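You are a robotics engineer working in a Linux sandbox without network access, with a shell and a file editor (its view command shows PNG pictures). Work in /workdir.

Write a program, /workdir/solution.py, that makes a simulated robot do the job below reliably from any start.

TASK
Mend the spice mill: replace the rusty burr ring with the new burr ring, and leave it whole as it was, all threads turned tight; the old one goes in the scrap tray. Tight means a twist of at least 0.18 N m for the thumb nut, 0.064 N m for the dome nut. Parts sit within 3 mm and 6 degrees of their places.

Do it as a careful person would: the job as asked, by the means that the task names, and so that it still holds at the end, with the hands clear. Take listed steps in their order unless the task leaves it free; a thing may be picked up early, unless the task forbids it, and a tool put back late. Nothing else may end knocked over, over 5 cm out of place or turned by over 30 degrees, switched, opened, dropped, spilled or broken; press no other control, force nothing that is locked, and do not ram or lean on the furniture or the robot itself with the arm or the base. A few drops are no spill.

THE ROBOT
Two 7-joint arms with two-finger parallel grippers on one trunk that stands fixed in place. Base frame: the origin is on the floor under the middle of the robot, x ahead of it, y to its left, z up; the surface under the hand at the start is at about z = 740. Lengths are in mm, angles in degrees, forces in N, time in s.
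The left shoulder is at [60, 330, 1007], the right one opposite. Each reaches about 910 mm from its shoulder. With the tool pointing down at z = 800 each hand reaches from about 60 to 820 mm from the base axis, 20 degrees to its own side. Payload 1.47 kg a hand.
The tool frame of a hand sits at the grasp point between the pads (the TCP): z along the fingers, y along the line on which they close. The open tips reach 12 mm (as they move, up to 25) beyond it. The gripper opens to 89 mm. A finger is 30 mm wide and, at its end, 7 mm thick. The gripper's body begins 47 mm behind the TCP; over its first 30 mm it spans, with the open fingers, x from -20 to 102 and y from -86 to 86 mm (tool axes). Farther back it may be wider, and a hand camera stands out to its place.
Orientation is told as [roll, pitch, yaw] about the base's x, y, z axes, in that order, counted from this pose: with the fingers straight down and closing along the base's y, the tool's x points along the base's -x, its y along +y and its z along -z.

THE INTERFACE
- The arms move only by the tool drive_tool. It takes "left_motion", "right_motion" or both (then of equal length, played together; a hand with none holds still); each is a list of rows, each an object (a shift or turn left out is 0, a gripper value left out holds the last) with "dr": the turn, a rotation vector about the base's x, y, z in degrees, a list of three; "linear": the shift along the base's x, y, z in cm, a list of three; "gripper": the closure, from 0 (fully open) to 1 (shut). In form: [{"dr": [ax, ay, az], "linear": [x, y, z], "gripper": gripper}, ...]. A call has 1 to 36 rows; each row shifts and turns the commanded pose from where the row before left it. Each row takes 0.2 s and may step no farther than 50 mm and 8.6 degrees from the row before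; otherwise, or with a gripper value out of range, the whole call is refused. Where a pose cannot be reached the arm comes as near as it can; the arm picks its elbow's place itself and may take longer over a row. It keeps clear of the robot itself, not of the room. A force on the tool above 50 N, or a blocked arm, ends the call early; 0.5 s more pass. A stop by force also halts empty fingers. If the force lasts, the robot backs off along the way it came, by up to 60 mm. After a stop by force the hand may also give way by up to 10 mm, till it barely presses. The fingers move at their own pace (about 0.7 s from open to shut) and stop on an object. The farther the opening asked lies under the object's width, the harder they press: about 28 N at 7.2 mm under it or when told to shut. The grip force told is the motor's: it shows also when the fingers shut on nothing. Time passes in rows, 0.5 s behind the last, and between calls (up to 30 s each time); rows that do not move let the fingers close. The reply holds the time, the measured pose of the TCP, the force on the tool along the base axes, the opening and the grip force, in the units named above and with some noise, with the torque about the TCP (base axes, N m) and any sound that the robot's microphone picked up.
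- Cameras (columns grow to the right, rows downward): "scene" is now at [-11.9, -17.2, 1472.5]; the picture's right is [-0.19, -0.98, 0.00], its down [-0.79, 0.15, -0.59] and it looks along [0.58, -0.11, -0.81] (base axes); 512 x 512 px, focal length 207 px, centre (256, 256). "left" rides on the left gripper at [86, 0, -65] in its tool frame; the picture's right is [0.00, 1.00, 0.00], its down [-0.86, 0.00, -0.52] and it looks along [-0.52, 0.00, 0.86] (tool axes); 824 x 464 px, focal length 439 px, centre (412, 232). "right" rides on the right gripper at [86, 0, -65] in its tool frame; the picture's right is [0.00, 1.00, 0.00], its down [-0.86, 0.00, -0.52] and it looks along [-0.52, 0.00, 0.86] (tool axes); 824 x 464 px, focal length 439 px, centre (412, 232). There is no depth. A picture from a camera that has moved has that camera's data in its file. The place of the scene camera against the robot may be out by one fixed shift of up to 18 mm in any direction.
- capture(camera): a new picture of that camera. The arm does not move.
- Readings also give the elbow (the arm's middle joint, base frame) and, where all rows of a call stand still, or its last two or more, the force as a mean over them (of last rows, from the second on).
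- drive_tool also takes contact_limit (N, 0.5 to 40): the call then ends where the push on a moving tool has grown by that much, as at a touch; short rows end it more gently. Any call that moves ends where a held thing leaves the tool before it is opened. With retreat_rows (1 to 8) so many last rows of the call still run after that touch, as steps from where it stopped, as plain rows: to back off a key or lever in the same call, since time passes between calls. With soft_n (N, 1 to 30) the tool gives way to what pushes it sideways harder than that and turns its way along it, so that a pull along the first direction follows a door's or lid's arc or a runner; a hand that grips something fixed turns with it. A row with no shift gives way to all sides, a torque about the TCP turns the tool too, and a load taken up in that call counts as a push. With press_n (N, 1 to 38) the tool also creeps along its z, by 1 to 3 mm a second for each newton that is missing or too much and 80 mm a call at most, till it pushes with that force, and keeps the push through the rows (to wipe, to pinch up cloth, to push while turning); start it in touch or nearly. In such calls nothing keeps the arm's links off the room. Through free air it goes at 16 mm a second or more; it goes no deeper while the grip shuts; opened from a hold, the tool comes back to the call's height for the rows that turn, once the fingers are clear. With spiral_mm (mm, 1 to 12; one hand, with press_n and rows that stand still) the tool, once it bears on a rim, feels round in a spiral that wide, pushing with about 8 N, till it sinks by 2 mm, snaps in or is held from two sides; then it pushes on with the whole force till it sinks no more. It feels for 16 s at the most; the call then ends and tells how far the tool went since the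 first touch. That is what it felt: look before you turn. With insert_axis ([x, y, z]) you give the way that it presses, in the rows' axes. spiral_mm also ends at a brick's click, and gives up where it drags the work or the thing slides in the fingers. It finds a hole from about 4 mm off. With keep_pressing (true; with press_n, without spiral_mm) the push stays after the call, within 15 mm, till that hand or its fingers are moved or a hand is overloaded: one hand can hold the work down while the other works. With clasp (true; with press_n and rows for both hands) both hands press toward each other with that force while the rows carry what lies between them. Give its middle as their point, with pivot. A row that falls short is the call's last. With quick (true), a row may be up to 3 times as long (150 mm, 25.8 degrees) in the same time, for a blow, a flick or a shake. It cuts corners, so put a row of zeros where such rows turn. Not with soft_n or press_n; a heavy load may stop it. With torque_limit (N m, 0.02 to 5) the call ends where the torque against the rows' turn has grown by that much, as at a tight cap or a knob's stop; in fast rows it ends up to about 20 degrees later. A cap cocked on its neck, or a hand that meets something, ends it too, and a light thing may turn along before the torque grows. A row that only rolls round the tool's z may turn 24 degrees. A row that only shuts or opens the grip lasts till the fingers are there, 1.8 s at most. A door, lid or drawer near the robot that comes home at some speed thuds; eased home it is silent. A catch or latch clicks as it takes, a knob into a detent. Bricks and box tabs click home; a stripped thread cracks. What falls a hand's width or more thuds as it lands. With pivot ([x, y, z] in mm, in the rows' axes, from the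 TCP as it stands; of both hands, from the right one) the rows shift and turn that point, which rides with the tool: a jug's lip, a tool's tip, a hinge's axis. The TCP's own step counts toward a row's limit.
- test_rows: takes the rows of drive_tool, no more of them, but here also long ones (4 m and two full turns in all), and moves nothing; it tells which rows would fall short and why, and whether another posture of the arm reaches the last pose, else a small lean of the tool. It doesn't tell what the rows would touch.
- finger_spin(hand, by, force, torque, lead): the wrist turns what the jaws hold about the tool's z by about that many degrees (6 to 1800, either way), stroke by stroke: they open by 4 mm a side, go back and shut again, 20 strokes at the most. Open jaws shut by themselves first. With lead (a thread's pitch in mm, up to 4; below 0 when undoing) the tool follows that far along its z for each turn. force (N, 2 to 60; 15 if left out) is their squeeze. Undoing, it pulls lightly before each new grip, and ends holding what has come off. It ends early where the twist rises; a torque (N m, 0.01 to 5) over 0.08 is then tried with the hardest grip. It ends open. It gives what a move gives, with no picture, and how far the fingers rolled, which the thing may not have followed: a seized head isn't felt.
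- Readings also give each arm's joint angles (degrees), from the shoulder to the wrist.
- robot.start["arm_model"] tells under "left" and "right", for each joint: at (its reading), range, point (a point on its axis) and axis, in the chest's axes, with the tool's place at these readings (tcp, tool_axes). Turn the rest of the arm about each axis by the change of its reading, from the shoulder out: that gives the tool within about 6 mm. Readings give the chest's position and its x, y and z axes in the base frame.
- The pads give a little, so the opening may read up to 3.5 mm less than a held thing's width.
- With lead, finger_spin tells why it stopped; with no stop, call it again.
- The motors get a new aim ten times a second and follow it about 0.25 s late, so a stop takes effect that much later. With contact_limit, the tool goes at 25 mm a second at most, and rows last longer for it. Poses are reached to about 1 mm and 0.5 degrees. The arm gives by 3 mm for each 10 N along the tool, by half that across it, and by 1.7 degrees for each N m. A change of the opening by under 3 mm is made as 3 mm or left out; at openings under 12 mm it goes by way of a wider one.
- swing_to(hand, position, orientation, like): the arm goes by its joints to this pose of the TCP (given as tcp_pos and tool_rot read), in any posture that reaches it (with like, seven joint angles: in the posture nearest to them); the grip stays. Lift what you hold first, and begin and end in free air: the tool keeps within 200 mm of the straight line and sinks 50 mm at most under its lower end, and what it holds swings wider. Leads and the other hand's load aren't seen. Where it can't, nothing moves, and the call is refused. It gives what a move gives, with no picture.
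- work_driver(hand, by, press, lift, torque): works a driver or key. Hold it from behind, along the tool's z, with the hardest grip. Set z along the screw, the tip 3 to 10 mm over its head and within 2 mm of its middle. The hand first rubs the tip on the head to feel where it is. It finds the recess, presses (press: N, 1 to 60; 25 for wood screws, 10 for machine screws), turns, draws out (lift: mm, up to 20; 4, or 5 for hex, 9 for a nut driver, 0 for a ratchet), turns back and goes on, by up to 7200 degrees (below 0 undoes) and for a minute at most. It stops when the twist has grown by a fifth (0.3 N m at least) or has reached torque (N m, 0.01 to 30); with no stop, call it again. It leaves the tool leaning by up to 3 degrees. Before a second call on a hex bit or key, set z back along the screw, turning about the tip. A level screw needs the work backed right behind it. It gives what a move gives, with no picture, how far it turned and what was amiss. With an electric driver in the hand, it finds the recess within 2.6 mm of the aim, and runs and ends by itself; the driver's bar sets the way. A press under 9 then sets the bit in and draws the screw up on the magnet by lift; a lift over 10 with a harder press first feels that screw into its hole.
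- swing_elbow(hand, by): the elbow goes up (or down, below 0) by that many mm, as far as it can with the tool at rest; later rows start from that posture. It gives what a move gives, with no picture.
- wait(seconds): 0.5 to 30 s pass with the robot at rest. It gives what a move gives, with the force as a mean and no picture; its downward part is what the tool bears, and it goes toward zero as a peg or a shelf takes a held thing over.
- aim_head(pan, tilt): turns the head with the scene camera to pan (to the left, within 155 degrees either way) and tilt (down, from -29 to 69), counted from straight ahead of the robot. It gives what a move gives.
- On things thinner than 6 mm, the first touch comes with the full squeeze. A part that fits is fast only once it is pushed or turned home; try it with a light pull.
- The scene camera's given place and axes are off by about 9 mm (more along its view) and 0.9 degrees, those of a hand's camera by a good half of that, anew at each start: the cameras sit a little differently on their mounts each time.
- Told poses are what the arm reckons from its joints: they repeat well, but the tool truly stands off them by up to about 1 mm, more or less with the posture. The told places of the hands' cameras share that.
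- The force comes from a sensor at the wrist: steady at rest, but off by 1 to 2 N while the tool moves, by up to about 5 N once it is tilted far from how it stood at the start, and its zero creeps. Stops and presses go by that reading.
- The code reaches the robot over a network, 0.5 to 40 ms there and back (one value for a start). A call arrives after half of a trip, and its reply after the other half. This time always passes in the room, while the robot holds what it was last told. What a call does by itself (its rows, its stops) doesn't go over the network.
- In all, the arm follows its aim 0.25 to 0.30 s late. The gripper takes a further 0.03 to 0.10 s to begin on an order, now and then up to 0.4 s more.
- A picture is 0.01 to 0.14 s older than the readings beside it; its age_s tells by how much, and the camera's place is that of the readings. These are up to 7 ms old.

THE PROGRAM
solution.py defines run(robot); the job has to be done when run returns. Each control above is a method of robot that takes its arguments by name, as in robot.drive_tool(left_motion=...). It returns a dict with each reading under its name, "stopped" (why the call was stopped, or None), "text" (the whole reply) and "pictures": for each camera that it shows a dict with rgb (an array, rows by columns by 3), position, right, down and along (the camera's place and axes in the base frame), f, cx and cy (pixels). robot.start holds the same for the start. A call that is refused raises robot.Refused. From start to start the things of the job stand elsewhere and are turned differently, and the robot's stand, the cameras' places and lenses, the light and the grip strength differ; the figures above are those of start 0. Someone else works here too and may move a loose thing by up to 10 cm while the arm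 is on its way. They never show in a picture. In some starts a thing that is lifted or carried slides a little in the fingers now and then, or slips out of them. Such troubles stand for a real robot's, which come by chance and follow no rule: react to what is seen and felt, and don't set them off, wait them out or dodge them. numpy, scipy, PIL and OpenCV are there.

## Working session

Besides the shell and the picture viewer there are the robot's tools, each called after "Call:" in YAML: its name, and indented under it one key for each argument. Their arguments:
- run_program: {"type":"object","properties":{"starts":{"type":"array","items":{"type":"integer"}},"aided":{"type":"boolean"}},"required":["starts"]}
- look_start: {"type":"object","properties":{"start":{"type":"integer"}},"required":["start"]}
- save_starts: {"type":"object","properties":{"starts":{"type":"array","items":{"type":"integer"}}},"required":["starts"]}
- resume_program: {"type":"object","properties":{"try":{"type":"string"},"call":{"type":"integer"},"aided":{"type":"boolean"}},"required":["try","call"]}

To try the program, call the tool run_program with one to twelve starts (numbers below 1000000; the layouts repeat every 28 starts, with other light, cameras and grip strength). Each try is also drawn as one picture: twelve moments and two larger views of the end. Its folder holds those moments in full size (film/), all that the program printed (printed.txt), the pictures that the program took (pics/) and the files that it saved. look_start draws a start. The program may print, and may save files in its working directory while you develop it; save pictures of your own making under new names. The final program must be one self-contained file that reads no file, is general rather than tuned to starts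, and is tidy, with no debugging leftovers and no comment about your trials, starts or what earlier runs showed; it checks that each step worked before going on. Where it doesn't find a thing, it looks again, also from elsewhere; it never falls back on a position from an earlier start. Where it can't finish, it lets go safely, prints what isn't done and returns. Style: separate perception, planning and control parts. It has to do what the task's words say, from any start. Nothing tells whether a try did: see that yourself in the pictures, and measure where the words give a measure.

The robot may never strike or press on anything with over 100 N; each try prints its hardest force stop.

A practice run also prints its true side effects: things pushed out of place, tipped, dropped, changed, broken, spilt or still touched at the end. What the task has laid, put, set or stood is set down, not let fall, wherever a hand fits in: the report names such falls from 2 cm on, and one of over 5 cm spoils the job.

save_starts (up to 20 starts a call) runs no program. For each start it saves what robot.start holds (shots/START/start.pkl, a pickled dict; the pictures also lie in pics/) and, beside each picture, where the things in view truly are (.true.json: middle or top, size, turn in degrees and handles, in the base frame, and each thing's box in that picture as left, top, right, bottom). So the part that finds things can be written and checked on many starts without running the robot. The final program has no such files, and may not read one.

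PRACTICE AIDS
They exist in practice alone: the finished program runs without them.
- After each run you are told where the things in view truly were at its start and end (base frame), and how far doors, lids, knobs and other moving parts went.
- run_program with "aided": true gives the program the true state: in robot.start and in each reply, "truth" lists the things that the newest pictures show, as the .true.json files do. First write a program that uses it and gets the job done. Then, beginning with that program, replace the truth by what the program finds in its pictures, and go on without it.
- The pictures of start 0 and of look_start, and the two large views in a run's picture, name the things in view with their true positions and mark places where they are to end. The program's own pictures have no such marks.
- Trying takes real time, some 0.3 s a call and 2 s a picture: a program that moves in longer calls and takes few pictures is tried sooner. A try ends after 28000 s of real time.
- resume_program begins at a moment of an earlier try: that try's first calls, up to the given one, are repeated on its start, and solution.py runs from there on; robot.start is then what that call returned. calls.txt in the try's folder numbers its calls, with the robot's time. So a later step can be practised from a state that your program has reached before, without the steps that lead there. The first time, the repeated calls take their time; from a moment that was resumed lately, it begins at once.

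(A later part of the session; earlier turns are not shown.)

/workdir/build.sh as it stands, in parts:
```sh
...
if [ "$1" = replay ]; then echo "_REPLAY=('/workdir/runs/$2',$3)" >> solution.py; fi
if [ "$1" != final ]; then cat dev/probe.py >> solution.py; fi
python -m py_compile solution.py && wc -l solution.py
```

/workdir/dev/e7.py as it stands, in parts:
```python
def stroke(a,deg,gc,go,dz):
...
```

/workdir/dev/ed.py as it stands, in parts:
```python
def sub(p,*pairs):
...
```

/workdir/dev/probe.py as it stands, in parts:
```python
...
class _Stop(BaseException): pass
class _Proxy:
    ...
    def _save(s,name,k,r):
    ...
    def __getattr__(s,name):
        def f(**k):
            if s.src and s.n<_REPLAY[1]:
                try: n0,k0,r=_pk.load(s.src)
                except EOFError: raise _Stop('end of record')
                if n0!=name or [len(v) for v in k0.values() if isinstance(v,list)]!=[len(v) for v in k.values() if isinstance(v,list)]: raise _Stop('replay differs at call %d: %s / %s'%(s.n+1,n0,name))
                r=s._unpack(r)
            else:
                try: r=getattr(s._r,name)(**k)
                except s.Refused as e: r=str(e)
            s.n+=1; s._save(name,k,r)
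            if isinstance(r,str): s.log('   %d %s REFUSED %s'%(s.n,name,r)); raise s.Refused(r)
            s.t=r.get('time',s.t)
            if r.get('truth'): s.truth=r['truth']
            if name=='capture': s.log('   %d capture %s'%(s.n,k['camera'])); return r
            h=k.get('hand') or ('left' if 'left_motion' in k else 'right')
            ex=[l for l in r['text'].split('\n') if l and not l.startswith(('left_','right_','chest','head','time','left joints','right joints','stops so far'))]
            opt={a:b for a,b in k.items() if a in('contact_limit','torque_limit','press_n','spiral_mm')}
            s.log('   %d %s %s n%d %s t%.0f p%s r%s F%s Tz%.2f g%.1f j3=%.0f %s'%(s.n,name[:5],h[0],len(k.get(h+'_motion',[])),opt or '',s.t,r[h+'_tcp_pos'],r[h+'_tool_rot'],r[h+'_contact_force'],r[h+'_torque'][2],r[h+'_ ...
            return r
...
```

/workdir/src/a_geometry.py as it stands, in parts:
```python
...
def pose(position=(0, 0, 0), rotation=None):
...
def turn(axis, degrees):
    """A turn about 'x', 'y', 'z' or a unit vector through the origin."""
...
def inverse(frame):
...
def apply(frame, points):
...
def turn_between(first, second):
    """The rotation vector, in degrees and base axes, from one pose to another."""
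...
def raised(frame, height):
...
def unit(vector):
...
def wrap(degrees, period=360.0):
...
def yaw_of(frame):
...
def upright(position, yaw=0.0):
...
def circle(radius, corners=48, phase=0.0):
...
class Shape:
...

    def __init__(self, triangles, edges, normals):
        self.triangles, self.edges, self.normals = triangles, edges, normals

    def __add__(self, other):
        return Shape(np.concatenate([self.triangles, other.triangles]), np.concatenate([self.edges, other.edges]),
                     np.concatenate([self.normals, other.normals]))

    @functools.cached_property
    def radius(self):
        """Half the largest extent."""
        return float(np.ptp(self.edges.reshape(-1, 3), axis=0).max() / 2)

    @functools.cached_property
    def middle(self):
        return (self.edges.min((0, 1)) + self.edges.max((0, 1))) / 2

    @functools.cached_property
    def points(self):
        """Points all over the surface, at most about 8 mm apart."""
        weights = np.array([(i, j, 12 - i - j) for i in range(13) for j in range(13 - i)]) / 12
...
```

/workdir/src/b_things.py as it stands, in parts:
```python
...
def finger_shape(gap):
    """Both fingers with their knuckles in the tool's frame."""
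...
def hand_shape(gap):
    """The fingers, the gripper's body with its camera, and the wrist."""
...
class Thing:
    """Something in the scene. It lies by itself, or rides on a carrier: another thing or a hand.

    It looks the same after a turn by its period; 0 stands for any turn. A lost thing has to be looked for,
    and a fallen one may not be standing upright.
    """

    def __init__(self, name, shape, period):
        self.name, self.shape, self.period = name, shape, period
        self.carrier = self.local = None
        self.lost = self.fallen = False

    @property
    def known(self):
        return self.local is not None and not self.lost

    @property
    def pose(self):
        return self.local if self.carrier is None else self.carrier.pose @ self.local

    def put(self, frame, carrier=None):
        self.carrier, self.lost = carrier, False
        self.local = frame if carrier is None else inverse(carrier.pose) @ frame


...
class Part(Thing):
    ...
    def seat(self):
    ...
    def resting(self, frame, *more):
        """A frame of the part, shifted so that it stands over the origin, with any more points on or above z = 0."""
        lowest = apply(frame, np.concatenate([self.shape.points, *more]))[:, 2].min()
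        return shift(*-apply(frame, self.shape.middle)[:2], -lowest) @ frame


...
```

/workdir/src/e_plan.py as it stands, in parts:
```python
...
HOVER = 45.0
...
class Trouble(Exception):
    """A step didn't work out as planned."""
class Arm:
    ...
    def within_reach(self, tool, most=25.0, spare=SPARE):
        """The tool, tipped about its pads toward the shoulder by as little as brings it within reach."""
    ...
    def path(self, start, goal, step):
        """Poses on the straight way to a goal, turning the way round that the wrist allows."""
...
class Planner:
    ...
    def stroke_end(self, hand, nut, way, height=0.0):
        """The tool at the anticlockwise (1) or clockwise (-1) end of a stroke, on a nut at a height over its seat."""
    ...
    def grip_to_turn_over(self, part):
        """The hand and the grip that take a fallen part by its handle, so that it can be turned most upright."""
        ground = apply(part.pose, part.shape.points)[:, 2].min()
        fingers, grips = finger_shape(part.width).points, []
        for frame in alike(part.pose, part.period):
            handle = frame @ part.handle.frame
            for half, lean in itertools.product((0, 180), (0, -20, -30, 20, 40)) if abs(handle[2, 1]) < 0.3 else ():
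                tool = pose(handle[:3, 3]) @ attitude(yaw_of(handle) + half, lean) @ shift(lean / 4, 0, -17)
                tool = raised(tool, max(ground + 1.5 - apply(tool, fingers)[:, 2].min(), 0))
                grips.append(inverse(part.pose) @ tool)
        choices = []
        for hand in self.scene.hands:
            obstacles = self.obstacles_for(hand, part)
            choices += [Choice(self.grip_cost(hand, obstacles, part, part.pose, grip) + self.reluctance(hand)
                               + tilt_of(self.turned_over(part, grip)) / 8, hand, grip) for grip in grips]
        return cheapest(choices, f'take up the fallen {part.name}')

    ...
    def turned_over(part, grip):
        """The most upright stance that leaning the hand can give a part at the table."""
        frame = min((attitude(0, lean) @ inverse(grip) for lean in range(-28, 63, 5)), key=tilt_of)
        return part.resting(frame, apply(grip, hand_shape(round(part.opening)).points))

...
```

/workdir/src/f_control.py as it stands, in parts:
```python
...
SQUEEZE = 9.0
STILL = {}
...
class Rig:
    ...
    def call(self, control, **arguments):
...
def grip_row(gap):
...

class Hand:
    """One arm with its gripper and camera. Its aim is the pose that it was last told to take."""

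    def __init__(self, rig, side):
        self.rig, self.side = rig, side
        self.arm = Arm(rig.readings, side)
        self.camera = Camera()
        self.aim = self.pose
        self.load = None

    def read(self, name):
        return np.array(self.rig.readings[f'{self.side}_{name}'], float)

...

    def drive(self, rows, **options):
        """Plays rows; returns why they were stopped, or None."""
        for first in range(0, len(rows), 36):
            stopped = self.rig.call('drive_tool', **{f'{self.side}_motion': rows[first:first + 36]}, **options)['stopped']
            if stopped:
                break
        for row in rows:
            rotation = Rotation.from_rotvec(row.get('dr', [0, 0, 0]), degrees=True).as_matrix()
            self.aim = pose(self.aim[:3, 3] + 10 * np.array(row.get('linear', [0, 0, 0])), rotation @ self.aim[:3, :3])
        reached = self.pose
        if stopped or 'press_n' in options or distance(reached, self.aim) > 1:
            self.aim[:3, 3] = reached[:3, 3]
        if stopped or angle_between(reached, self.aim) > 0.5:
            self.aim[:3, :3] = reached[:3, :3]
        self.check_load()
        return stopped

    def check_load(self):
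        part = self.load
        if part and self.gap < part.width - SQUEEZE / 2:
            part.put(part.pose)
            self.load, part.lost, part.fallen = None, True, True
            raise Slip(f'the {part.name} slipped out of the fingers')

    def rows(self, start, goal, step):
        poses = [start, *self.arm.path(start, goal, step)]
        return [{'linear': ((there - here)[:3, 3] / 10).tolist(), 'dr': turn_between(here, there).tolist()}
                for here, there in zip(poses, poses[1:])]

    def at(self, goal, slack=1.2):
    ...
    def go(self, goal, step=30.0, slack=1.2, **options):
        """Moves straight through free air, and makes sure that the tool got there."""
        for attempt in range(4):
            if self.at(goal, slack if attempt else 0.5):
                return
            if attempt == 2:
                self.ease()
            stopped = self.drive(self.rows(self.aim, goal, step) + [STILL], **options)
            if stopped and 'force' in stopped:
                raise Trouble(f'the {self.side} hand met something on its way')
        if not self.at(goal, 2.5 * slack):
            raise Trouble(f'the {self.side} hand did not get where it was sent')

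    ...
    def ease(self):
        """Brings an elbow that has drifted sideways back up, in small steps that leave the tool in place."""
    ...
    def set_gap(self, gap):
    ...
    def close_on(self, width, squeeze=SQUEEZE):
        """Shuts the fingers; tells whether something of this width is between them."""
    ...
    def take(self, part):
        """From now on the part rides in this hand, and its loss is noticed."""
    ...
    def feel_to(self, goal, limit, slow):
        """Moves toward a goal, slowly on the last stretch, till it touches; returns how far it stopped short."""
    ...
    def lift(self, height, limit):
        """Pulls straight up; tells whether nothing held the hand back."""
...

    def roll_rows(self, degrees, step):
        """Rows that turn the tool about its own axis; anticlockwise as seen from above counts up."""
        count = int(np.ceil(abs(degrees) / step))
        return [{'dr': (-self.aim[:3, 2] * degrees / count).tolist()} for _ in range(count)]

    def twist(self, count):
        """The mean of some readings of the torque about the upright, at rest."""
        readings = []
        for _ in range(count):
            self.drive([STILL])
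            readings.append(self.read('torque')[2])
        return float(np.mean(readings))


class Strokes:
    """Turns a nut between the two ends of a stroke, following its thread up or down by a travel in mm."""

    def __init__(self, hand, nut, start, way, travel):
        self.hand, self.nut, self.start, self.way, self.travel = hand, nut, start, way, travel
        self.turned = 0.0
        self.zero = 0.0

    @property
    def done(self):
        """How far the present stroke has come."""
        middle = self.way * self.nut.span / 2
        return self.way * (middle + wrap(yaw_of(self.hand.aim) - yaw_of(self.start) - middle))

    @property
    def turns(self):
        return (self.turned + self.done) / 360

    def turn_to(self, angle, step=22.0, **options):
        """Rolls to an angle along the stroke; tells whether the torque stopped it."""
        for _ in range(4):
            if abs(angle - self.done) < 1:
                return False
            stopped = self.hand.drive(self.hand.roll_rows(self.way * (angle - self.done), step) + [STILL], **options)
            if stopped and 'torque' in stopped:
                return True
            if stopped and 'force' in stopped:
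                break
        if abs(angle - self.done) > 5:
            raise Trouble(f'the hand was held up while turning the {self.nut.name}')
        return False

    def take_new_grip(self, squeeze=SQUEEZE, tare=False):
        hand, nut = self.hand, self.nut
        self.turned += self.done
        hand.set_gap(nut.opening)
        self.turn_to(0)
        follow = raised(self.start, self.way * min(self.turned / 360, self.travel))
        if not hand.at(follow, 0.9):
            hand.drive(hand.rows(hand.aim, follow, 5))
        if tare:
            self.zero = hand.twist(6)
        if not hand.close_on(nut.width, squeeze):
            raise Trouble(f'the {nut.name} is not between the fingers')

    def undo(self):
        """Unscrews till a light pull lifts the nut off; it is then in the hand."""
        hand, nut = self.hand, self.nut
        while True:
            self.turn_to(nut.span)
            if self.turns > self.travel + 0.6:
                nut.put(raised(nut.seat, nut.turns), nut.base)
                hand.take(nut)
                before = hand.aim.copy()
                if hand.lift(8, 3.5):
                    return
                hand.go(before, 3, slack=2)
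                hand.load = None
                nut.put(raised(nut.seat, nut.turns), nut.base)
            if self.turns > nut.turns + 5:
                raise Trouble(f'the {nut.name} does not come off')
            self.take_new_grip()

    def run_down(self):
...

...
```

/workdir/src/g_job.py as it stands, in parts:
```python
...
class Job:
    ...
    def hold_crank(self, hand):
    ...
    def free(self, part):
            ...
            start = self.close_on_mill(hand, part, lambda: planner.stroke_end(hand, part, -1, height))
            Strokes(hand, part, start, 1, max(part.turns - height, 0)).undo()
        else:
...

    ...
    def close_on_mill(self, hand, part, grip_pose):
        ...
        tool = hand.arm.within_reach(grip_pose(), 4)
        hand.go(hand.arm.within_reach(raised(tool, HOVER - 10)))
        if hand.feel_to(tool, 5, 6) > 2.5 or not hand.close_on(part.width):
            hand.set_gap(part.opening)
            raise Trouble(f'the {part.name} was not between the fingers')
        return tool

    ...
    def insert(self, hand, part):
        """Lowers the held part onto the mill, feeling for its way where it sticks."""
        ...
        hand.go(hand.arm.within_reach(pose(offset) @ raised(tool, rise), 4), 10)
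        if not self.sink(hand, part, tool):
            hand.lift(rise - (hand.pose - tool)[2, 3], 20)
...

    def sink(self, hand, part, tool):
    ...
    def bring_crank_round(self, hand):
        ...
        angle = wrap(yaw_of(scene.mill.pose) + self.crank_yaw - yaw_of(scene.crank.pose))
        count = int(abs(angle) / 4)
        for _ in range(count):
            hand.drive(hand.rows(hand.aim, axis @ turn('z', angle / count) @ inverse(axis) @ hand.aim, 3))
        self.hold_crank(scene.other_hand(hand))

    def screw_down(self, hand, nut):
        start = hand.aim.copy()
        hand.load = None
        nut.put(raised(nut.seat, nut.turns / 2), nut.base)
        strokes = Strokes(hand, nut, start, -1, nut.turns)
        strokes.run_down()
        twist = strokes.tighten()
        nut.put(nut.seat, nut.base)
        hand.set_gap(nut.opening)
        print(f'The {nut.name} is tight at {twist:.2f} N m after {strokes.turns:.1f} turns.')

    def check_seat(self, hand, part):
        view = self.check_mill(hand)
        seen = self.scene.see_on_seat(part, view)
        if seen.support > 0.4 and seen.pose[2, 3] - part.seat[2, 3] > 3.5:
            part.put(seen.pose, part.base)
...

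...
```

```bash
cd /workdir; for s in 112 114 115 116 117 123 127 128 134 138; do echo "--- $s"; cut -c1-110 runs/020_start$s/printed.txt | head -12; done; grep -n "heard" runs/020_start116/log.txt | cut -c1-250
```

```text
--- 112
[426] Trying to take off the thumb nut: the thumb nut slipped out of the fingers.
[6082] Trying to put on the thumb nut: the thumb nut does not come tight.
[6100] Trying to put on the thumb nut: the mill was not where it had been seen.
[7666] The thumb nut is tight at 0.28 N m after 7.3 turns.
[7862] The thumb nut is tight at 0.31 N m after 3.8 turns.
[8934] The dome nut is tight at 0.22 N m after 8.7 turns.
[8947] The mill is mended, and the rusty ring is in the scrap tray.
[8947] t=8099
--- 114
[516] Trying to put on the hopper: the hopper was not between the fingers.
[1156] The thumb nut is tight at 0.36 N m after 6.2 turns.
[4150] The thumb nut is tight at 0.29 N m after 5.7 turns.
[5494] Trying to put on the dome nut: the dome nut does not come tight.
[5502] Trying to put on the dome nut: the dome nut was not between the fingers.
[5507] Trying to put on the dome nut: the dome nut was not between the fingers.
[5512] Trying to put on the dome nut: the dome nut was not between the fingers.
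[7459] Trying to put on the dome nut: the dome nut does not come tight.
[8175] Trying to put on the dome nut: the dome nut does not come tight.
[8187] Trying to put on the dome nut: the mill was not where it had been seen.
[8196] Not done: put on the dome nut; clear the hands
[8196] t=7833
--- 115
[1486] The thumb nut is tight at 0.29 N m after 6.4 turns.
[1604] The thumb nut is tight at 0.37 N m after 3.5 turns.
[1606] Trying to put on the thumb nut: the thumb nut stands too high.
[7186] Trying to put on the thumb nut: the thumb nut does not come tight.
[7203] Trying to put on the thumb nut: the mill was not where it had been seen.
[8005] The thumb nut is tight at 0.36 N m after 6.2 turns.
[9404] Trying to put on the dome nut: the dome nut does not come tight.
[9413] Trying to put on the dome nut: the dome nut was not between the fingers.
[9419] Trying to put on the dome nut: the dome nut was not between the fingers.
[9425] Trying to put on the dome nut: the dome nut was not between the fingers.
[9432] Trying to put on the dome nut: the dome nut was not between the fingers.
[9437] Trying to put on the dome nut: the dome nut was not between the fingers.
--- 116
[1170] The thumb nut is tight at 0.40 N m after 6.2 turns.
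[1223] Trying to put on the thumb nut: found no good grip on the thumb nut.
[1268] Trying to put on the thumb nut: found no good grip on the thumb nut.
[1317] Trying to put on the thumb nut: found no good grip on the thumb nut.
[1366] Trying to put on the thumb nut: found no good grip on the thumb nut.
[1376] Trying to put on the thumb nut: the thumb nut slipped out of the fingers.
[1398] Trying to put on the thumb nut: found no way to take up the thumb nut.
[1398] Trying to put on the thumb nut: found no way to take up the thumb nut.
[1404] Not done: put on the thumb nut; put on the crank; put on the dome nut; clear the hands
[1404] t=1885
--- 117
[1341] The thumb nut is tight at 0.34 N m after 6.6 turns.
[3910] The thumb nut is tight at 0.29 N m after 6.1 turns.
[4276] The dome nut is tight at 0.27 N m after 6.7 turns.
[4286] The mill is mended, and the rusty ring is in the scrap tray.
[4286] t=4011
--- 123
[1298] The thumb nut is tight at 0.30 N m after 6.3 turns.
[1351] Trying to put on the thumb nut: found no good grip on the thumb nut.
[1401] Trying to put on the thumb nut: found no good grip on the thumb nut.
[1451] Trying to put on the thumb nut: found no good grip on the thumb nut.
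[1500] Trying to put on the thumb nut: found no good grip on the thumb nut.
[1552] Trying to put on the thumb nut: found no good grip on the thumb nut.
[1603] Trying to put on the thumb nut: found no good grip on the thumb nut.
[1653] Trying to put on the thumb nut: found no good grip on the thumb nut.
[1659] Not done: put on the thumb nut; put on the crank; put on the dome nut; clear the hands
[1659] t=2147
--- 127
[495] Trying to put on the new burr ring: the new burr ring was not between the fingers.
[4175] Trying to put on the thumb nut: the thumb nut does not come tight.
[4187] Trying to put on the thumb nut: the mill was not where it had been seen.
[5212] The thumb nut is tight at 0.29 N m after 6.8 turns.
[5684] The thumb nut is tight at 0.21 N m after 1.5 turns.
[5687] Trying to put on the thumb nut: the thumb nut stands too high.
[5939] The thumb nut is tight at 0.28 N m after 6.2 turns.
[7236] Trying to put on the dome nut: the dome nut does not come tight.
[8636] Trying to put on the dome nut: the dome nut does not come tight.
[8645] Trying to put on the dome nut: the dome nut was not between the fingers.
[8712] Trying to put on the dome nut: the dome nut is not between the fingers.
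[8724] Trying to put on the dome nut: the mill was not where it had been seen.
--- 128
[1321] The thumb nut is tight at 0.29 N m after 6.4 turns.
[5111] Trying to put on the thumb nut: the thumb nut does not come tight.
[5115] Trying to put on the thumb nut: the left hand did not get where it was sent.
[5407] Trying to put on the thumb nut: the thumb nut does not come off.
[8392] Trying to put on the thumb nut: the thumb nut does not come tight.
[8671] Trying to put on the thumb nut: the thumb nut does not come off.
--- 134
[1285] The thumb nut is tight at 0.34 N m after 6.1 turns.
[1300] Trying to put on the thumb nut: the thumb nut has slid in the fingers.
[1300] Trying to put on the thumb nut: found no way to put the thumb nut down.
[1300] Trying to put on the thumb nut: found no way to put the thumb nut down.
[1300] Trying to put on the thumb nut: found no way to put the thumb nut down.
[1300] Trying to put on the thumb nut: found no way to put the thumb nut down.
[1300] Trying to put on the thumb nut: found no way to put the thumb nut down.
[1300] Trying to put on the thumb nut: found no way to put the thumb nut down.
[1300] Trying to let go safely: found no way to put the thumb nut down.
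[1300] Trying to let go safely: found no way to put the thumb nut down.
[1300] Not done: put on the thumb nut; put on the crank; put on the dome nut; clear the hands
[1300] t=1591
--- 138
[1408] The thumb nut is tight at 0.28 N m after 6.4 turns.
[1891] The thumb nut is tight at 0.29 N m after 6.0 turns.
[3416] Trying to put on the dome nut: the dome nut does not come tight.
[3424] Trying to put on the dome nut: the dome nut was not between the fingers.
[3430] Trying to put on the dome nut: the dome nut was not between the fingers.
[3474] Trying to put on the dome nut: the dome nut slipped out of the fingers.
[3501] Trying to put on the dome nut: the crank was not seen.
[3502] Trying to put on the dome nut: the crank was not seen.
[3504] Trying to put on the dome nut: the crank was not seen.
[3508] Not done: put on the dome nut; clear the hands
[3508] t=3628
1711:   1377 drive l n7  t1783 p[717.9, 98.8, 989.9] r[-0.3, 24.5, 89.9] F[-0.5, -0.1, -0.5] Tz0.04 g16.4 j3=11 heard: thud, thud
```

```bash
cd /workdir; cat dev/t12.py dev/off.py; ls shots | head -40 | tr '\n' ' '
```

```text
from off import *
import json,types
g=lib('a','b','c','d','e','f'); globals().update(g)
class FH:
    def __init__(s,st,side): s.side=side; s.arm=Arm(st,side); s.camera=Camera(); s.pose=s.aim=s.arm.home; s.load=None; s.shape=hand_shape(89)
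def allthings(i):
    out={}
    for f in glob.glob(f'/workdir/shots/{i}/pics/*.true.json'):
        tj=json.load(open(f)); tj=tj['things'] if isinstance(tj,dict) else tj
        for t in tj:
            if 'centre' in t: out[t['name']]=t
    return out
ims=[]
for i in [int(a) for a in sys.argv[1:]] or range(28):
    st=pickle.load(open(f'/workdir/shots/{i}/start.pkl','rb')); T=allthings(i); t0=time.time()
    hs=[FH(st,'left'),FH(st,'right')]; hs[0].camera.calibrated=True
    sc=Scene(hs); pl=Planner(sc); m=np.array([*T['hopper']['centre'][:2],822.])
    sc.assume_whole_mill(pose(m)); sc.crank.put(sc.crank.seat@turn('y',-2.6),sc.spindle)
    sc.tray.put(upright([*T['scrap tray']['centre'][:2],740],T['scrap tray']['yaw']))
    n=T['new burr ring']; sc.new_ring.put(upright([*n['centre'][:2],740],n['yaw']))
    sc.map_table([]); tb=sc.table; rel=tb.cells-m
    foot=-182
    tb.bare=(rel[...,0]>-262)&(rel[...,0]<300)&(rel[...,1]>foot+8)&(rel[...,1]<153)&(tb.distance_from(tb.tops(sc.things())>740)>8)
    tb.room=tb.distance_from(~tb.bare); tb.strangeness=tb.distance_from(tb.bare|(tb.distance_from(tb.tops(sc.things())>740)<24))
    out=[f'{i} m{m[:2]} r{n["centre"][:2]-m[:2]}']
    try:
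        w,h=pl.crank_hands(); w.camera.calibrated=True; hold=cheapest(pl.holds(h),''); h.pose=hold.tool; out.append(f'W{w.side[0]} hold{hold.cost:.1f}')
        for part in sc.parts[:5]:
            if part is sc.dome_nut: hand=w; tool=pl.stroke_end(w,part,1)
            elif isinstance(part,Nut): hand=pl.thumb_nut_hand(part); tool=hand.arm.within_reach(pl.stroke_end(hand,part,1))
            else:
                h.pose=h.arm.home; c,hand,grip=pl.grip_on_mill(part,[w] if part is sc.crank else hs); tool=part.pose@grip
            hand.camera.calibrated=True
            hand.pose=hand.aim=tool; part.put(part.pose,hand); hand.load=part; hand.pose=hand.aim=raised(tool,part.rise)
            goal=cheapest([pl.parking(hand,part,inverse(part.local),pl.reserved(part))],'park '+part.name).tool; r=pl.route(hand,raised(goal,HOVER),part.width)
            P=goal@part.local; c=pl.grip_cost(hand,pl.obstacles_for(hand,part),part,P,inverse(part.local))
            out.append(f'{part.name[:2]} {hand.side[0]} {(apply(P,part.shape.middle)-m)[:2].round()} y{yaw_of(goal):.0f} c{c:.1f}')
            part.put(P); hand.load=None; hand.pose=hand.aim=hand.arm.home
        c,hand,grip=pl.grip_on_mill(sc.old_ring,hs); tool=sc.old_ring.pose@grip; ts=cheapest(pl.tray_spots(hand,grip),'tray')
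        out.append(f'old {hand.side[0]} y{yaw_of(tool):.0f} c{c:.1f} tray y{yaw_of(ts.tool):.0f}'); sc.old_ring.put(ts.tool@inverse(grip))
        c,hand,grip=pl.grip_on_table(sc.new_ring,hs,alike(sc.new_ring.seat,60)); out.append(f'new {hand.side[0]} y{yaw_of(sc.new_ring.pose@grip):.0f} c{c:.1f} L{180-tilt_of(grip):.0f}')
        if tilt_of(grip)>145:
            t=pl.ledge(hand,grip); sc.new_ring.put(t@inverse(grip)); c,hand,grip=pl.grip_on_table(sc.new_ring,hs,alike(sc.new_ring.seat,60)); out.append(f'ledge {(sc.new_ring.pose[:3,3]-m).round()} {hand.side[0]} y{yaw_of(sc.new_ring.pose@grip):.0f} c{c:.1f} L{180-tilt_of(grip):.0f}')
    except Trouble as e: out.append('TROUBLE '+str(e))
    print(*out,'%.0fs'%(time.time()-t0),sep='|',flush=True)
    im=np.zeros(tb.bare.shape+(3,),np.uint8); im[tb.bare]=(70,110,70); tp=tb.tops(sc.things())-740; im[tp>0]=np.clip(100+tp[tp>0],0,255)[:,None]*np.array([1,.6,.4])
    ims.append(cv2.resize(im[215:65:-1,190:90:-1],None,fx=1.7,fy=1.7,interpolation=cv2.INTER_NEAREST))
mont(ims,7)
from geo import *
import time,os
g=lib('a','b','c'); globals().update(g)
def view_of(r,cam,st=None):
    h=list(r['pictures'])[0]; st=st or r['state']
    v=View(r['pictures'][h],cam,st[h+'_tcp_pos'],st[h+'_finger_gap']); v.truth=r.get('truth'); v.state=st; v.hand=h; v.rgb=np.asarray(r['pictures'][h]['rgb'])
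    return v
def load(f,cam): return view_of(pickle.load(open(f,'rb')),cam)
def vec(T): return np.r_[T[:3,3],Rotation.from_matrix(T[:3,:3]).as_rotvec(degrees=True)]
def truth(v,name): return [t for t in v.truth if name in t['name'] and 'centre' in t]
def calibrated(s):
    cam=Camera(); cam.error,F=np.load(f'/workdir/dev/cal{s}.npy'); return cam,F
def pic(s,n,cam): return load(f'/workdir/runs/016_start{s}/{n}.pkl',cam)
STARTS=(13,10,23,41,38,51,12,24)
BODY=BOX+HOPPER+THUMB_NUT.placed(shift(52,52,4))+THUMB_NUT.placed(shift(-52,-52,4))
TOP=DOME_NUT.placed(shift(0,0,79))+CRANK.placed(shift(0,0,72.3))
0 1 10 11 12 13 14 15 16 17 18 19 2 20 21 22 23 24 25 26 27 3 4 5 6 7 8 9 
```

View /workdir/start0/pics/000_scene.png

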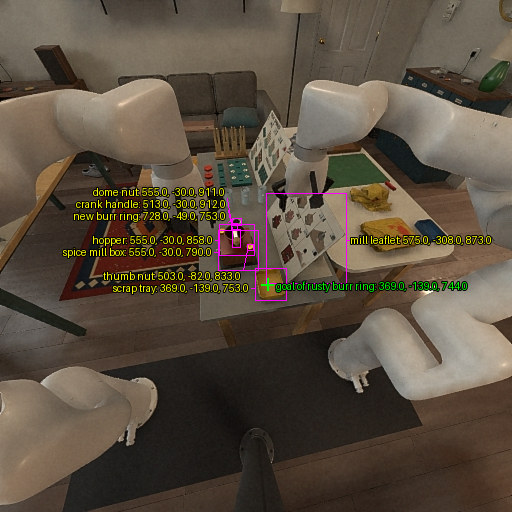

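```bash
cd /workdir; cat > /tmp/p1.py <<'E'
import sys; sys.path.insert(0,'/workdir/dev')
from ed import sub
sub('src/a_geometry.py',
('''    @functools.cached_property
    def radius(self):
        """Half the largest extent."""
        return float(np.ptp(self.edges.reshape(-1, 3), axis=0).max() / 2)
''','''    @property
    def corners(self):
        return self.edges.reshape(-1, 3)

    @functools.cached_property
    def radius(self):
        """Half the largest extent."""
        return float(np.ptp(self.corners, axis=0).max() / 2)
'''),
("return (self.edges.min((0, 1)) + self.edges.max((0, 1))) / 2","return (self.corners.min(0) + self.corners.max(0)) / 2"))
sub('src/b_things.py',("np.concatenate([self.shape.points, *more])","np.concatenate([self.shape.corners, *more])"))
sub('src/e_plan.py',("ground = apply(part.pose, part.shape.points)[:, 2].min()","ground = apply(part.pose, part.shape.corners)[:, 2].min()"),
("fingers, grips = finger_shape(part.width).points, []","fingers, grips = finger_shape(part.width).corners, []"),
("part.resting(frame, apply(grip, hand_shape(round(part.opening)).points))","part.resting(frame, apply(grip, hand_shape(round(part.opening)).corners))"))
sub('src/d_scene.py',("span=80","span=72"))
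sub('src/f_control.py',
(("    def drive(self, rows, **options):","    def check_load(self):"),'''    def drive(self, rows, **options):
        """Plays rows; returns why they were stopped, or None."""
        for first in range(0, len(rows), 36):
            reply = self.rig.call('drive_tool', **{f'{self.side}_motion': rows[first:first + 36]}, **options)
            if reply['stopped']:
                break
        for row in rows:
            rotation = Rotation.from_rotvec(row.get('dr', [0, 0, 0]), degrees=True).as_matrix()
            self.aim = pose(self.aim[:3, 3] + 10 * np.array(row.get('linear', [0, 0, 0])), rotation @ self.aim[:3, :3])
        if reply['stopped'] or 'press_n' in options or 'out of reach' in reply['text'] or not self.at(self.aim, 4):
            self.aim = self.pose
        self.check_load()
        return reply['stopped']

'''),
('''            if attempt == 2:
                self.ease()
''','''            if attempt == 2:
                self.ease()
            if attempt:
                self.aim = self.pose
'''),
('''    def twist(self, count):
        """The mean of some readings of the torque about the upright, at rest."""
        readings = []
        for _ in range(count):
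            self.drive([STILL])
            readings.append(self.read('torque')[2])
        return float(np.mean(readings))
''','''    def tare(self):
        """Takes the sensor's zero; the hand has to be at rest in free air."""
        self.zero = np.zeros(4)
        readings = []
        for _ in range(2):
            self.drive([STILL])
            readings.append([*self.push, self.twist])
        self.zero = np.mean(readings, 0)
'''),
('''        self.load = None

    def read(''','''        self.load = None
        self.zero = np.zeros(4)

    def read('''),
('''    @property
    def shape(self):
''','''    @property
    def push(self):
        return self.read('contact_force') - self.zero[:3]

    @property
    def twist(self):
        """The torque on the tool about the upright."""
        return float(self.read('torque')[2] - self.zero[3])

    @property
    def shape(self):
'''),
(("class Strokes:",None),'''class Strokes:
    """Turns a nut stroke by stroke, anticlockwise (way 1) or clockwise (-1), from the tool's pose at a start.

    The hand follows the thread up or down by a travel in mm, and moves to the nut's axis where it feels a push.
    """

    def __init__(self, hand, nut, start, way, travel):
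        self.hand, self.nut, self.start, self.way, self.travel = hand, nut, start.copy(), way, travel
        self.turned = 0.0

    @property
    def done(self):
        """How far the present stroke has come."""
        middle = self.way * self.nut.span / 2
        return self.way * (middle + wrap(yaw_of(self.hand.aim) - yaw_of(self.start) - middle))

    @property
    def turns(self):
        return (self.turned + self.done) / 360

    def count(self, turns):
        return int(turns * 360 / self.nut.span)

    def roll(self, angle, gap, step=22.0, goal=None, **options):
        """Sets the fingers, rolls to an angle of the stroke and on to any goal; tells whether a twist stopped it."""
        hand = self.hand
        for _ in range(4):
            degrees = self.way * (angle - self.done)
            ending = [STILL] if goal is None else hand.rows(hand.aim @ turn('z', -degrees), goal, 5)
            stopped = hand.drive([grip_row(gap), *hand.roll_rows(degrees, step), *ending], **options)
            if not stopped or 'torque' in stopped:
                return bool(stopped)
            if 'force' in stopped:
                break
        raise Trouble(f'the hand was held up while turning the {self.nut.name}')

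    def advance(self, angle, squeeze=SQUEEZE, step=22.0, **options):
        twisted = self.roll(angle, self.nut.width - squeeze, step, **options)
        if not -SQUEEZE / 2 < self.hand.gap - self.nut.width < 4:
            raise Trouble(f'the {self.nut.name} is not between the fingers')
        return twisted

    def go_back(self):
        """Opens the fingers and returns to the start of a stroke."""
        push = self.hand.push * [1, 1, 0]
        if np.linalg.norm(push) > 2.5:
            self.start[:3, 3] += unit(push) * min(0.15 * np.linalg.norm(push), 1.2)
        self.turned += self.done
        self.roll(0, self.nut.width + 8, goal=raised(self.start, self.way * min(self.turned / 360, self.travel)))

    def undo(self):
        """Unscrews till a light pull lifts the nut off; it is then in the hand."""
        hand, nut = self.hand, self.nut
        for _ in range(self.count(nut.turns + 4)):
            self.advance(nut.span)
            nut.put(raised(nut.seat, nut.turns - self.travel + min(self.turns, self.travel)), nut.base)
            if self.turns > nut.turns + 0.6 and self.pull():
                return
            self.go_back()
        raise Trouble(f'the {nut.name} does not come off')

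    def pull(self):
        hand, nut, before = self.hand, self.nut, self.hand.aim.copy()
        frame = nut.pose
        hand.take(nut)
        if hand.lift(14, 3.5):
            return True
        hand.go(before, 3, slack=2)
        hand.load = None
        nut.put(frame, nut.base)
        return False

    def do_up(self):
        """Screws on with an easy grip, briskly at first and then feeling for the seat; returns the last twist."""
        hand, nut = self.hand, self.nut
        for _ in range(self.count(nut.turns + 3)):
            self.go_back()
            if self.turns + nut.span / 360 < nut.turns - 0.7:
                felt = self.advance(nut.span, 6) or hand.twist > 0.15
            else:
                hand.close_on(nut.width, 6)
                felt = self.advance(nut.span, 6, 7, torque_limit=0.08) or hand.twist > 0.1
            twist = felt and self.tighten()
            if twist:
                return twist
        raise Trouble(f'the {nut.name} does not come tight')

    def tighten(self):
        """Turns on in small steps with a hard grip; returns the twist once it is firm, or None if it stays slack."""
        nut, twists = self.nut, [0.0]
        for _ in range(24):
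            if self.done > nut.span - 2:
                self.go_back()
            self.advance(self.done + 3)
            twists.append(self.hand.twist)
            if min(twists[-2:]) > nut.firm or min(twists[-8:]) > nut.tight + 0.03:
                return min(twists[-2:])
            if len(twists) > 8 and max(twists[-8:]) < 0.05:
                break
        return None
'''))
sub('src/g_job.py',
('''        hand.go(hand.arm.within_reach(raised(tool, HOVER - 10)))
        if hand.feel_to(tool, 5, 6) > 2.5 or not hand.close_on(part.width):
            hand.set_gap(part.opening)
            raise''','''        hand.go(hand.arm.within_reach(raised(tool, HOVER - 10)))
        hand.tare()
        if hand.feel_to(tool, 5, 6) > 2.5 or not hand.close_on(part.width):
            hand.set_gap(part.opening)
            raise'''),
("Strokes(hand, part, start, 1, max(part.turns - height, 0)).undo()","Strokes(hand, part, start, 1, np.clip(part.turns - height, 0, part.turns)).undo()"),
('''        if not self.sink(hand, part, tool):''','''        hand.tare()
        if not self.sink(hand, part, tool):'''),
(('''        count = int(abs(angle) / 4)
''','''        self.hold_crank(scene.other_hand'''),'''        if abs(angle) > 4:
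            hand.circle(axis, angle, 3)
'''),
(("    def screw_down(self, hand, nut):","    def check_seat("),'''    def screw_down(self, hand, nut):
        """Starts the nut on its thread as it is held, then takes it by its middle and turns it home."""
        hand.load = None
        nut.put(raised(nut.seat, nut.turns / 2), nut.base)
        hand.circle(nut.seat, -60, 7)
        start = hand.arm.within_reach(self.planner.stroke_end(hand, nut, 1, nut.turns), 4)
        strokes = Strokes(hand, nut, start, -1, nut.turns)
        twist = strokes.do_up()
        hand.set_gap(nut.opening)
        if strokes.turns < nut.turns - 1.2:
            raise Trouble(f'the {nut.name} jammed after {strokes.turns:.1f} turns')
        nut.put(nut.seat, nut.base)
        print(f'The {nut.name} is tight at {twist:.2f} N m after {strokes.turns:.1f} turns.')

'''),
("seen.pose[2, 3] - part.seat[2, 3] > 3.5","seen.pose[2, 3] - part.seat[2, 3] > 2.5"))
sub('src/f_control.py',
('''    def roll_rows(self''','''    def circle(self, centre, degrees, step):
        """Takes the tool round the upright through a centre."""
        axis, count = pose(centre[:3, 3]), int(np.ceil(abs(degrees) / step))
        poses = [axis @ turn('z', degrees * k / count) @ inverse(axis) @ self.aim for k in range(count + 1)]
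        self.drive(rows_along(poses))

    def roll_rows(self'''),
('''        poses = [start, *self.arm.path(start, goal, step)]
        return [{'linear': ((there - here)[:3, 3] / 10).tolist(), 'dr': turn_between(here, there).tolist()}
                for here, there in zip(poses, poses[1:])]
''','''        return rows_along([start, *self.arm.path(start, goal, step)])
'''),
('''class Hand:
''','''def rows_along(poses):
    return [{'linear': ((there - here)[:3, 3] / 10).tolist(), 'dr': turn_between(here, there).tolist()}
            for here, there in zip(poses, poses[1:])]


class Hand:
'''))
sub('dev/probe.py',("            s.n+=1; s._save(name,k,r)\n","            s.n+=1; s._save(name,k,r)\n            if s.n>1100 or s.t>2300: raise _Stop('cap')\n"))
E
python /tmp/p1.py; grep -n "bring_crank_round" -A 12 src/g_job.py | sed -n '14,40p'; ./build.sh probe; cd dev; timeout 550 python t12.py
```

```text
--
413:    def bring_crank_round(self, hand):
414-        """Turns the crank and the spindle back to where the crank pointed, and hands the knob to the other hand."""
415-        scene = self.scene
416-        axis = pose(scene.crank.pose[:3, 3])
417-        angle = wrap(yaw_of(scene.mill.pose) + self.crank_yaw - yaw_of(scene.crank.pose))
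418-        if abs(angle) > 4:
419-            hand.circle(axis, angle, 3)
420-        self.hold_crank(scene.other_hand(hand))
421-
422-    def screw_down(self, hand, nut):
423-        """Starts the nut on its thread as it is held, then takes it by its middle and turns it home."""
424-        hand.load = None
425-        nut.put(raised(nut.seat, nut.turns / 2), nut.base)
2213 solution.py
0 m[555. -30.] r[173. -19.]|Wl hold0.6|do l [128.  80.] y-126 c0.0|cr l [ -56. -136.] y30 c0.0|th l [168. 112.] y-129 c0.8|th l [-112.  120.] y81 c0.2|ho l [-168.   24.] y-180 c0.0|old l y90 c0.2 tray y60|new l y-237 c1.1 L40|5s
1 m[555.  20.] r[262.  15.]|Wl hold0.3|do l [128.  48.] y-152 c0.0|cr l [112. 120.] y-180 c0.0|th l [ -80. -136.] y-159 c0.0|th l [   0. -128.] y-249 c0.2|ho r [ 168. -104.] y-180 c0.9|old l y90 c0.6 tray y-125|new l y-236 c0.3 L48|11s
2 m[555. 170.] r[  26. -134.]|Wl hold0.0|do l [120. 112.] y-138 c0.0|cr l [ 120. -112.] y-180 c0.0|th l [ -64. -128.] y51 c0.0|th l [184. 104.] y81 c0.0|ho l [168.   8.] y-180 c0.0|old l y90 c0.8 tray y60|new l y-141 c0.3 L40|4s
3 m[605.  20.] r[133.  49.]|Wl hold0.0|do l [112. 120.] y-270 c0.0|cr l [-120.  112.] y-180 c0.1|th l [ -24. -128.] y-249 c0.2|th l [-216.   88.] y51 c0.3|ho l [-144. -128.] y-165 c0.0|old l y90 c0.6 tray y-107|new l y-180 c4.6 L14|ledge [-40.  40.   0.] l y90 c0.2 L48|8s
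4 m[655. -30.] r[157. -42.]|Wr hold0.0|do r [  72. -136.] y-123 c0.1|cr r [  -8. -136.] y-210 c0.6|th l [ -96. -128.] y21 c0.6|th l [-80. 120.] y81 c0.6|ho r [-176.   80.] y-180 c0.0|old l y90 c0.2 tray y56|new r y-195 c4.5 L29|ledge [-40.  40.   0.] l y90 c0.0 L48|4s
5 m[605. 170.] r[-143.  -14.]|Wl hold0.0|do l [112. 120.] y-136 c0.1|cr l [  56. -136.] y-210 c0.0|th l [128.  40.] y-159 c0.0|th l [ -40. -136.] y51 c0.0|ho l [-160.   88.] y-180 c0.0|old l y-150 c0.6 tray y56|new l y-109 c1.2 L40|9s
6 m[605.  20.] r[216.  54.]|Wl hold0.0|do l [112. 120.] y-150 c0.0|cr l [ -56. -136.] y30 c0.0|th l [128.  72.] y-129 c1.5|th l [-80. 120.] y81 c0.6|ho l [-176.   64.] y-180 c0.0|old l y90 c0.4 tray y71|new l y-164 c0.2 L40|6s
7 m[605. -30.] r[222. -39.]|Wl hold0.3|do l [104. 120.] y-153 c0.2|cr l [ -72. -128.] y30 c0.0|th l [-200. -136.] y-129 c0.0|th l [-152. -144.] y-189 c0.2|ho l [-160.   88.] y-180 c0.0|old l y90 c0.4 tray y-124|new r y-121 c2.7 L48|5s
8 m[655. 170.] r[170. -90.]|Wl hold0.1|do l [104. 120.] y-135 c1.2|cr l [-112. -136.] y-180 c0.0|th l [   0. -128.] y-249 c0.2|th l [  48. -128.] y51 c1.2|ho l [-160.   88.] y-180 c0.0|old l y90 c0.6 tray y64|new l y-162 c0.2 L40|7s
9 m[555.  20.] r[ 127. -101.]|Wl hold0.3|do l [ 80. 128.] y-242 c0.0|cr l [-120. -128.] y-180 c0.0|th l [128.   0.] y-159 c0.4|th l [   0. -128.] y-249 c0.2|ho l [168.  88.] y-180 c0.6|old l y-150 c1.0 tray y-93|new r y-106 c2.8 L40|12s
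10 m[605. 170.] r[163. -42.]|Wl hold0.0|do l [112. 120.] y-136 c0.1|cr l [  56. -136.] y-210 c0.0|th l [128.  40.] y-159 c0.0|th l [ -64. -128.] y51 c0.0|ho l [-168.   56.] y-180 c0.0|old l y-150 c0.6 tray y78|new l y-219 c4.0 L14|ledge [-40.  40.   0.] l y90 c0.5 L48|4s
11 m[655. -30.] r[138. 123.]|Wr hold0.0|do r [  72. -136.] y-123 c0.1|cr r [  -8. -136.] y-210 c0.6|th l [ 64. 128.] y-129 c0.3|th l [-80. 120.] y81 c0.6|ho r [-176.   64.] y-180 c0.0|old l y90 c0.5 tray y86|new l y-215 c1.6 L40|4s
12 m[605. 120.] r[156.  30.]|Wl hold0.0|do l [128. 104.] y-111 c0.1|cr l [-120. -128.] y-180 c0.0|th l [   0. -128.] y-249 c0.2|th l [  48. -128.] y51 c0.6|ho l [-152.   96.] y-180 c0.0|old l y90 c0.6 tray y-109|new l y-261 c0.6 L40|5s
13 m[555.  20.] r[191. -68.]|Wl hold0.3|do l [128.  48.] y-152 c0.0|cr l [112. 120.] y-180 c0.0|th l [ -48. -136.] y51 c0.0|th l [  16. -128.] y-249 c0.2|ho l [-168.   32.] y-180 c0.0|old l y90 c0.4 tray y60|new l y-163 c0.1 L40|4s
14 m[605.  20.] r[158.  11.]|Wl hold0.0|do l [112. 120.] y-150 c0.0|cr l [ -72. -128.] y30 c0.0|th l [   0. -136.] y-219 c1.2|th l [-80. 120.] y81 c0.6|ho l [-176.   80.] y-180 c0.0|old l y90 c0.3 tray y-140|new l y-178 c4.1 L21|ledge [-40.  40.   0.] l y90 c0.2 L48|5s
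15 m[505. 170.] r[212.  64.]|Wl hold0.0|do l [128.  64.] y-140 c0.0|cr l [  72. -128.] y-210 c0.0|th l [ -80. -136.] y-159 c0.1|th l [120. 120.] y81 c0.0|ho l [168. -48.] y-180 c0.0|old l y90 c1.0 tray y-132|new l y-238 c0.2 L40|3s
16 m[705. 170.] r[155.  25.]|Wl hold0.3|do l [ 40. 128.] y-224 c1.6|cr l [ -56. -136.] y30 c0.0|th l [-80. 128.] y-39 c0.7|th l [-144.  136.] y81 c0.1|ho l [-160.   48.] y-180 c0.0|old l y90 c0.3 tray y71|new l y-209 c5.2 L29|ledge [-40.  40.   0.] l y90 c0.0 L48|6s
17 m[605. 120.] r[  4. 152.]|Wl hold0.0|do l [128. 104.] y-111 c0.1|cr l [ -56. -136.] y30 c0.0|th l [128.  40.] y-159 c0.3|th l [  48. -128.] y-249 c0.2|ho l [-168.   72.] y-180 c0.0|old l y90 c0.5 tray y-149|new l y-211 c2.1 L40|6s
18 m[655. 120.] r[-147.  -22.]|Wl hold0.1|do l [104. 120.] y-139 c0.9|cr l [ -56. -136.] y30 c0.0|th l [-224.  -24.] y-99 c0.2|th l [-80. 120.] y81 c0.6|ho l [-176.   88.] y-180 c0.0|old l y90 c0.3 tray y60|new l y-111 c0.4 L40|5s
19 m[655. -30.] r[-207.   -2.]|Wr hold0.0|do r [  72. -136.] y-123 c0.1|cr r [  -8. -136.] y-210 c0.6|th l [-112.  120.] y-189 c0.0|th l [-136.   24.] y21 c0.0|ho r [-200.  112.] y-180 c0.0|old l y90 c0.1 tray y56|new l y-120 c0.4 L40|5s
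20 m[555.  20.] r[ 138. -111.]|Wl hold0.3|do l [ 80. 128.] y-242 c0.0|cr l [-120. -128.] y-180 c0.0|th l [128.   0.] y-159 c0.4|th l [   0. -128.] y-249 c0.2|ho l [168.  88.] y-180 c0.6|old l y90 c0.6 tray y-110|new l y-250 c0.8 L40|12s
21 m[555. 120.] r[ 127. -128.]|Wl hold0.0|do l [ 80. 128.] y-143 c0.1|cr l [152.  24.] y-180 c0.0|th l [128. -48.] y-159 c0.0|th l [ -64. -128.] y51 c0.0|ho l [-168.   72.] y-180 c0.0|old l y-150 c0.7 tray y51|new l y-136 c0.1 L40|6s
22 m[505.  70.] r[168. -99.]|Wl hold0.1|do l [128.  96.] y-120 c0.0|cr l [  72. -128.] y-210 c0.0|th l [ -80. -136.] y-159 c0.0|th l [192.  96.] y81 c0.0|ho l [160.   8.] y-180 c0.0|old l y90 c0.8 tray y-129|new l y-171 c0.9 L40|5s
23 m[605. 120.] r[150.   2.]|Wl hold0.0|do l [128. 104.] y-111 c0.1|cr l [-112. -136.] y-180 c0.0|th l [   0. -128.] y-249 c0.2|th l [  48. -128.] y51 c0.6|ho l [-152.   96.] y-180 c0.0|old l y90 c0.6 tray y-124|new l y-167 c4.0 L14|ledge [-40.  40.   0.] l y90 c0.4 L48|5s
24 m[555. 120.] r[237. -19.]|Wl hold0.0|do l [ 64. 120.] y-143 c0.6|cr l [  72. -128.] y-210 c0.0|th l [128.  -8.] y-159 c0.0|th l [ -64. -128.] y51 c0.0|ho l [160.  80.] y-180 c0.0|old l y-150 c0.7 tray y-121|new l y-144 c0.1 L40|7s
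25 m[555. 170.] r[155.  70.]|Wl hold0.0|do l [104. 120.] y-258 c0.0|cr l [152.  -8.] y-180 c0.0|th l [  96. -128.] y-99 c0.0|th l [136. -56.] y-219 c0.0|ho l [-168.   72.] y-180 c0.0|old l y90 c0.9 tray y79|new l y82 c0.1 L40|6s
26 m[655.  70.] r[  -6. -125.]|Wl hold0.0|do l [ 80. 128.] y-144 c0.2|cr l [ -96. -144.] y-150 c0.6|th l [-224. -144.] y-129 c0.0|th l [-48. 128.] y51 c0.7|ho l [-160.   80.] y-180 c0.0|old l y90 c0.9 tray y60|new l y-135 c0.2 L40|4s
27 m[555.  20.] r[223.   9.]|Wl hold0.3|do l [128.  48.] y-152 c0.0|cr l [120. 112.] y-180 c0.0|th l [ -64. -128.] y51 c0.0|th l [   0. -128.] y-249 c0.2|ho l [-168.   80.] y-180 c0.0|old l y90 c0.5 tray y60|new l y-169 c0.3 L40|4s
```

```bash
cd /workdir; W=150 dev/ll 020_start114 508 517; python dev/rec.py 020_start114 truth hopper 505 512 513 514 515 516 520; echo; W=150 dev/ll 020_start127 488 496;  python dev/rec.py 020_start127 truth "new burr" 485 490 491 492 493 494 495 500
```

```text
 508 n17 t832 p[386.3 266.1 953.7] r[-0.3 -0.1 -180] F[0.1 -0.4 -0.1] Tz0.00 g35.7
 509 swing l n0 t833 p[386.8 266.2 954] r[0.1 0 180] F[0 -0.3 0.1] Tz0.01 g35.7
 510 n2 t834 p[386.7 265.7 925.7] r[0.1 0 179.9] F[0 -0.5 0.4] Tz0.01 g35.7
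 511 n13 {cl: 10} t837 p[386.6 265.6 865.9] r[0.1 0 179.9] F[0 -0.5 0.3] Tz0.02 g35.7
 512 capture left
 * fit_among -> seen([387 265.7 739.6] yaw -0.2 tilt 0 sup 0.72/330) 0.1s
 * refit hopper -> True ERR [-0 -0.3 -0.4] ty -180 tilt 0 0.1s
 513 n2 t838 p[386.8 265.4 856] r[0.1 0 179.9] F[-0.2 -0.5 0.2] Tz0.01 g35.7
 514 n12 {cl: 5} t841 p[387 265.8 821.5] r[0.1 0 179.9] F[0.1 -0.4 0.5] Tz0.01 g35.7
 515 n1 t842 p[387.1 265.6 821.8] r[0.2 0 180] F[-0.2 -0.9 3] Tz0.02 g12.3
 516 n1 t844 p[387.2 265.8 821.3] r[0.2 0 180] F[0.6 0.5 1.9] Tz0.01 g35.7
PRINT Trying to put on the hopper: the hopper was not between the fingers.
== put_on hopper
== recover hopper
== send_home right
== search_for left hopper .
== look_round left  .
 517 n6 t845 p[386.9 265.9 988.8] r[0.2 0 180] F[-0.1 -0.4 -0.2] Tz0.01 g35.7
505 [('hopper', [387.0, 266.0, 776.0], -180.0, 0)]
512 [('hopper', [387.0, 266.0, 776.0], -180.0, 0)]
513 [('hopper', [341.0, 232.0, 776.0], 180.0, 0)]
514 [('hopper', [341.0, 232.0, 776.0], 180.0, 0)]
515 [('hopper', [341.0, 232.0, 776.0], -180.0, 0)]
516 [('hopper', [341.0, 228.0, 776.0], 179.0, 0)]
520 [('hopper', [341.0, 228.0, 776.0], 179.0, 0)]

 488 n12 t769 p[714.9 241.4 950.8] r[0.1 40.3 121.7] F[-0.1 0.1 -0.6] Tz-0.01 g58.5
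 489 n3 t770 p[714.7 240.8 888.2] r[0 40.3 121.7] F[-0.1 0.2 -0.9] Tz-0.02 g58.5
 490 n13 {cl: 10} t773 p[714.6 241.6 828] r[0 40.3 121.7] F[-0.2 0 -0.4] Tz0.00 g58.5
 491 capture left
 * fit_among -> seen([717.9 235.2 740.7] yaw 31.6 tilt 0 sup 0.74/377) 0.1s
 * refit new burr ring -> True ERR [0.9 1.2 0.7] ty -29 tilt 0 0.1s
 492 n2 t774 p[714.3 240.5 818.4] r[0.1 40.3 121.8] F[0 0.2 -0.6] Tz-0.02 g58.5
 493 n12 {cl: 5} t777 p[714.2 240.9 784] r[0 40.3 121.7] F[-0.2 0.1 -0.6] Tz0.00 g58.5
 494 n1 t779 p[714.3 240.8 784.2] r[-0.1 39.8 121.6] F[0 0.3 -0.6] Tz-0.03 g35.7
 495 n1 t780 p[714.3 240.8 784.1] r[-0.1 39.8 121.6] F[-0.1 0.3 -0.7] Tz-0.01 g58.5
PRINT Trying to put on the new burr ring: the new burr ring was not between the fingers.
== put_on new burr ring
== recover new burr ring
== send_home right
== search_for left new burr ring .
== look_round left  .
 496 n7 t782 p[714.3 240.8 991.4] r[-0.2 39.8 121.6] F[-0.4 0.1 -0.6] Tz0.01 g58.5
485 [('new burr ', [717.0, 234.0, 753.0], -29.0, 0)]
490 [('new burr ', [717.0, 234.0, 753.0], -29.0, 0)]
491 [('new burr ', [717.0, 234.0, 753.0], -29.0, 0)]
492 [('new burr ', [741.0, 181.0, 753.0], -27.0, 0)]
493 [('new burr ', [743.0, 178.0, 753.0], -27.0, 0)]
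494 [('new burr ', [743.0, 178.0, 753.0], -27.0, 0)]
495 [('new burr ', [743.0, 178.0, 753.0], -27.0, 0)]
500 [('new burr ', [743.0, 178.0, 753.0], -27.0, 0)]
```

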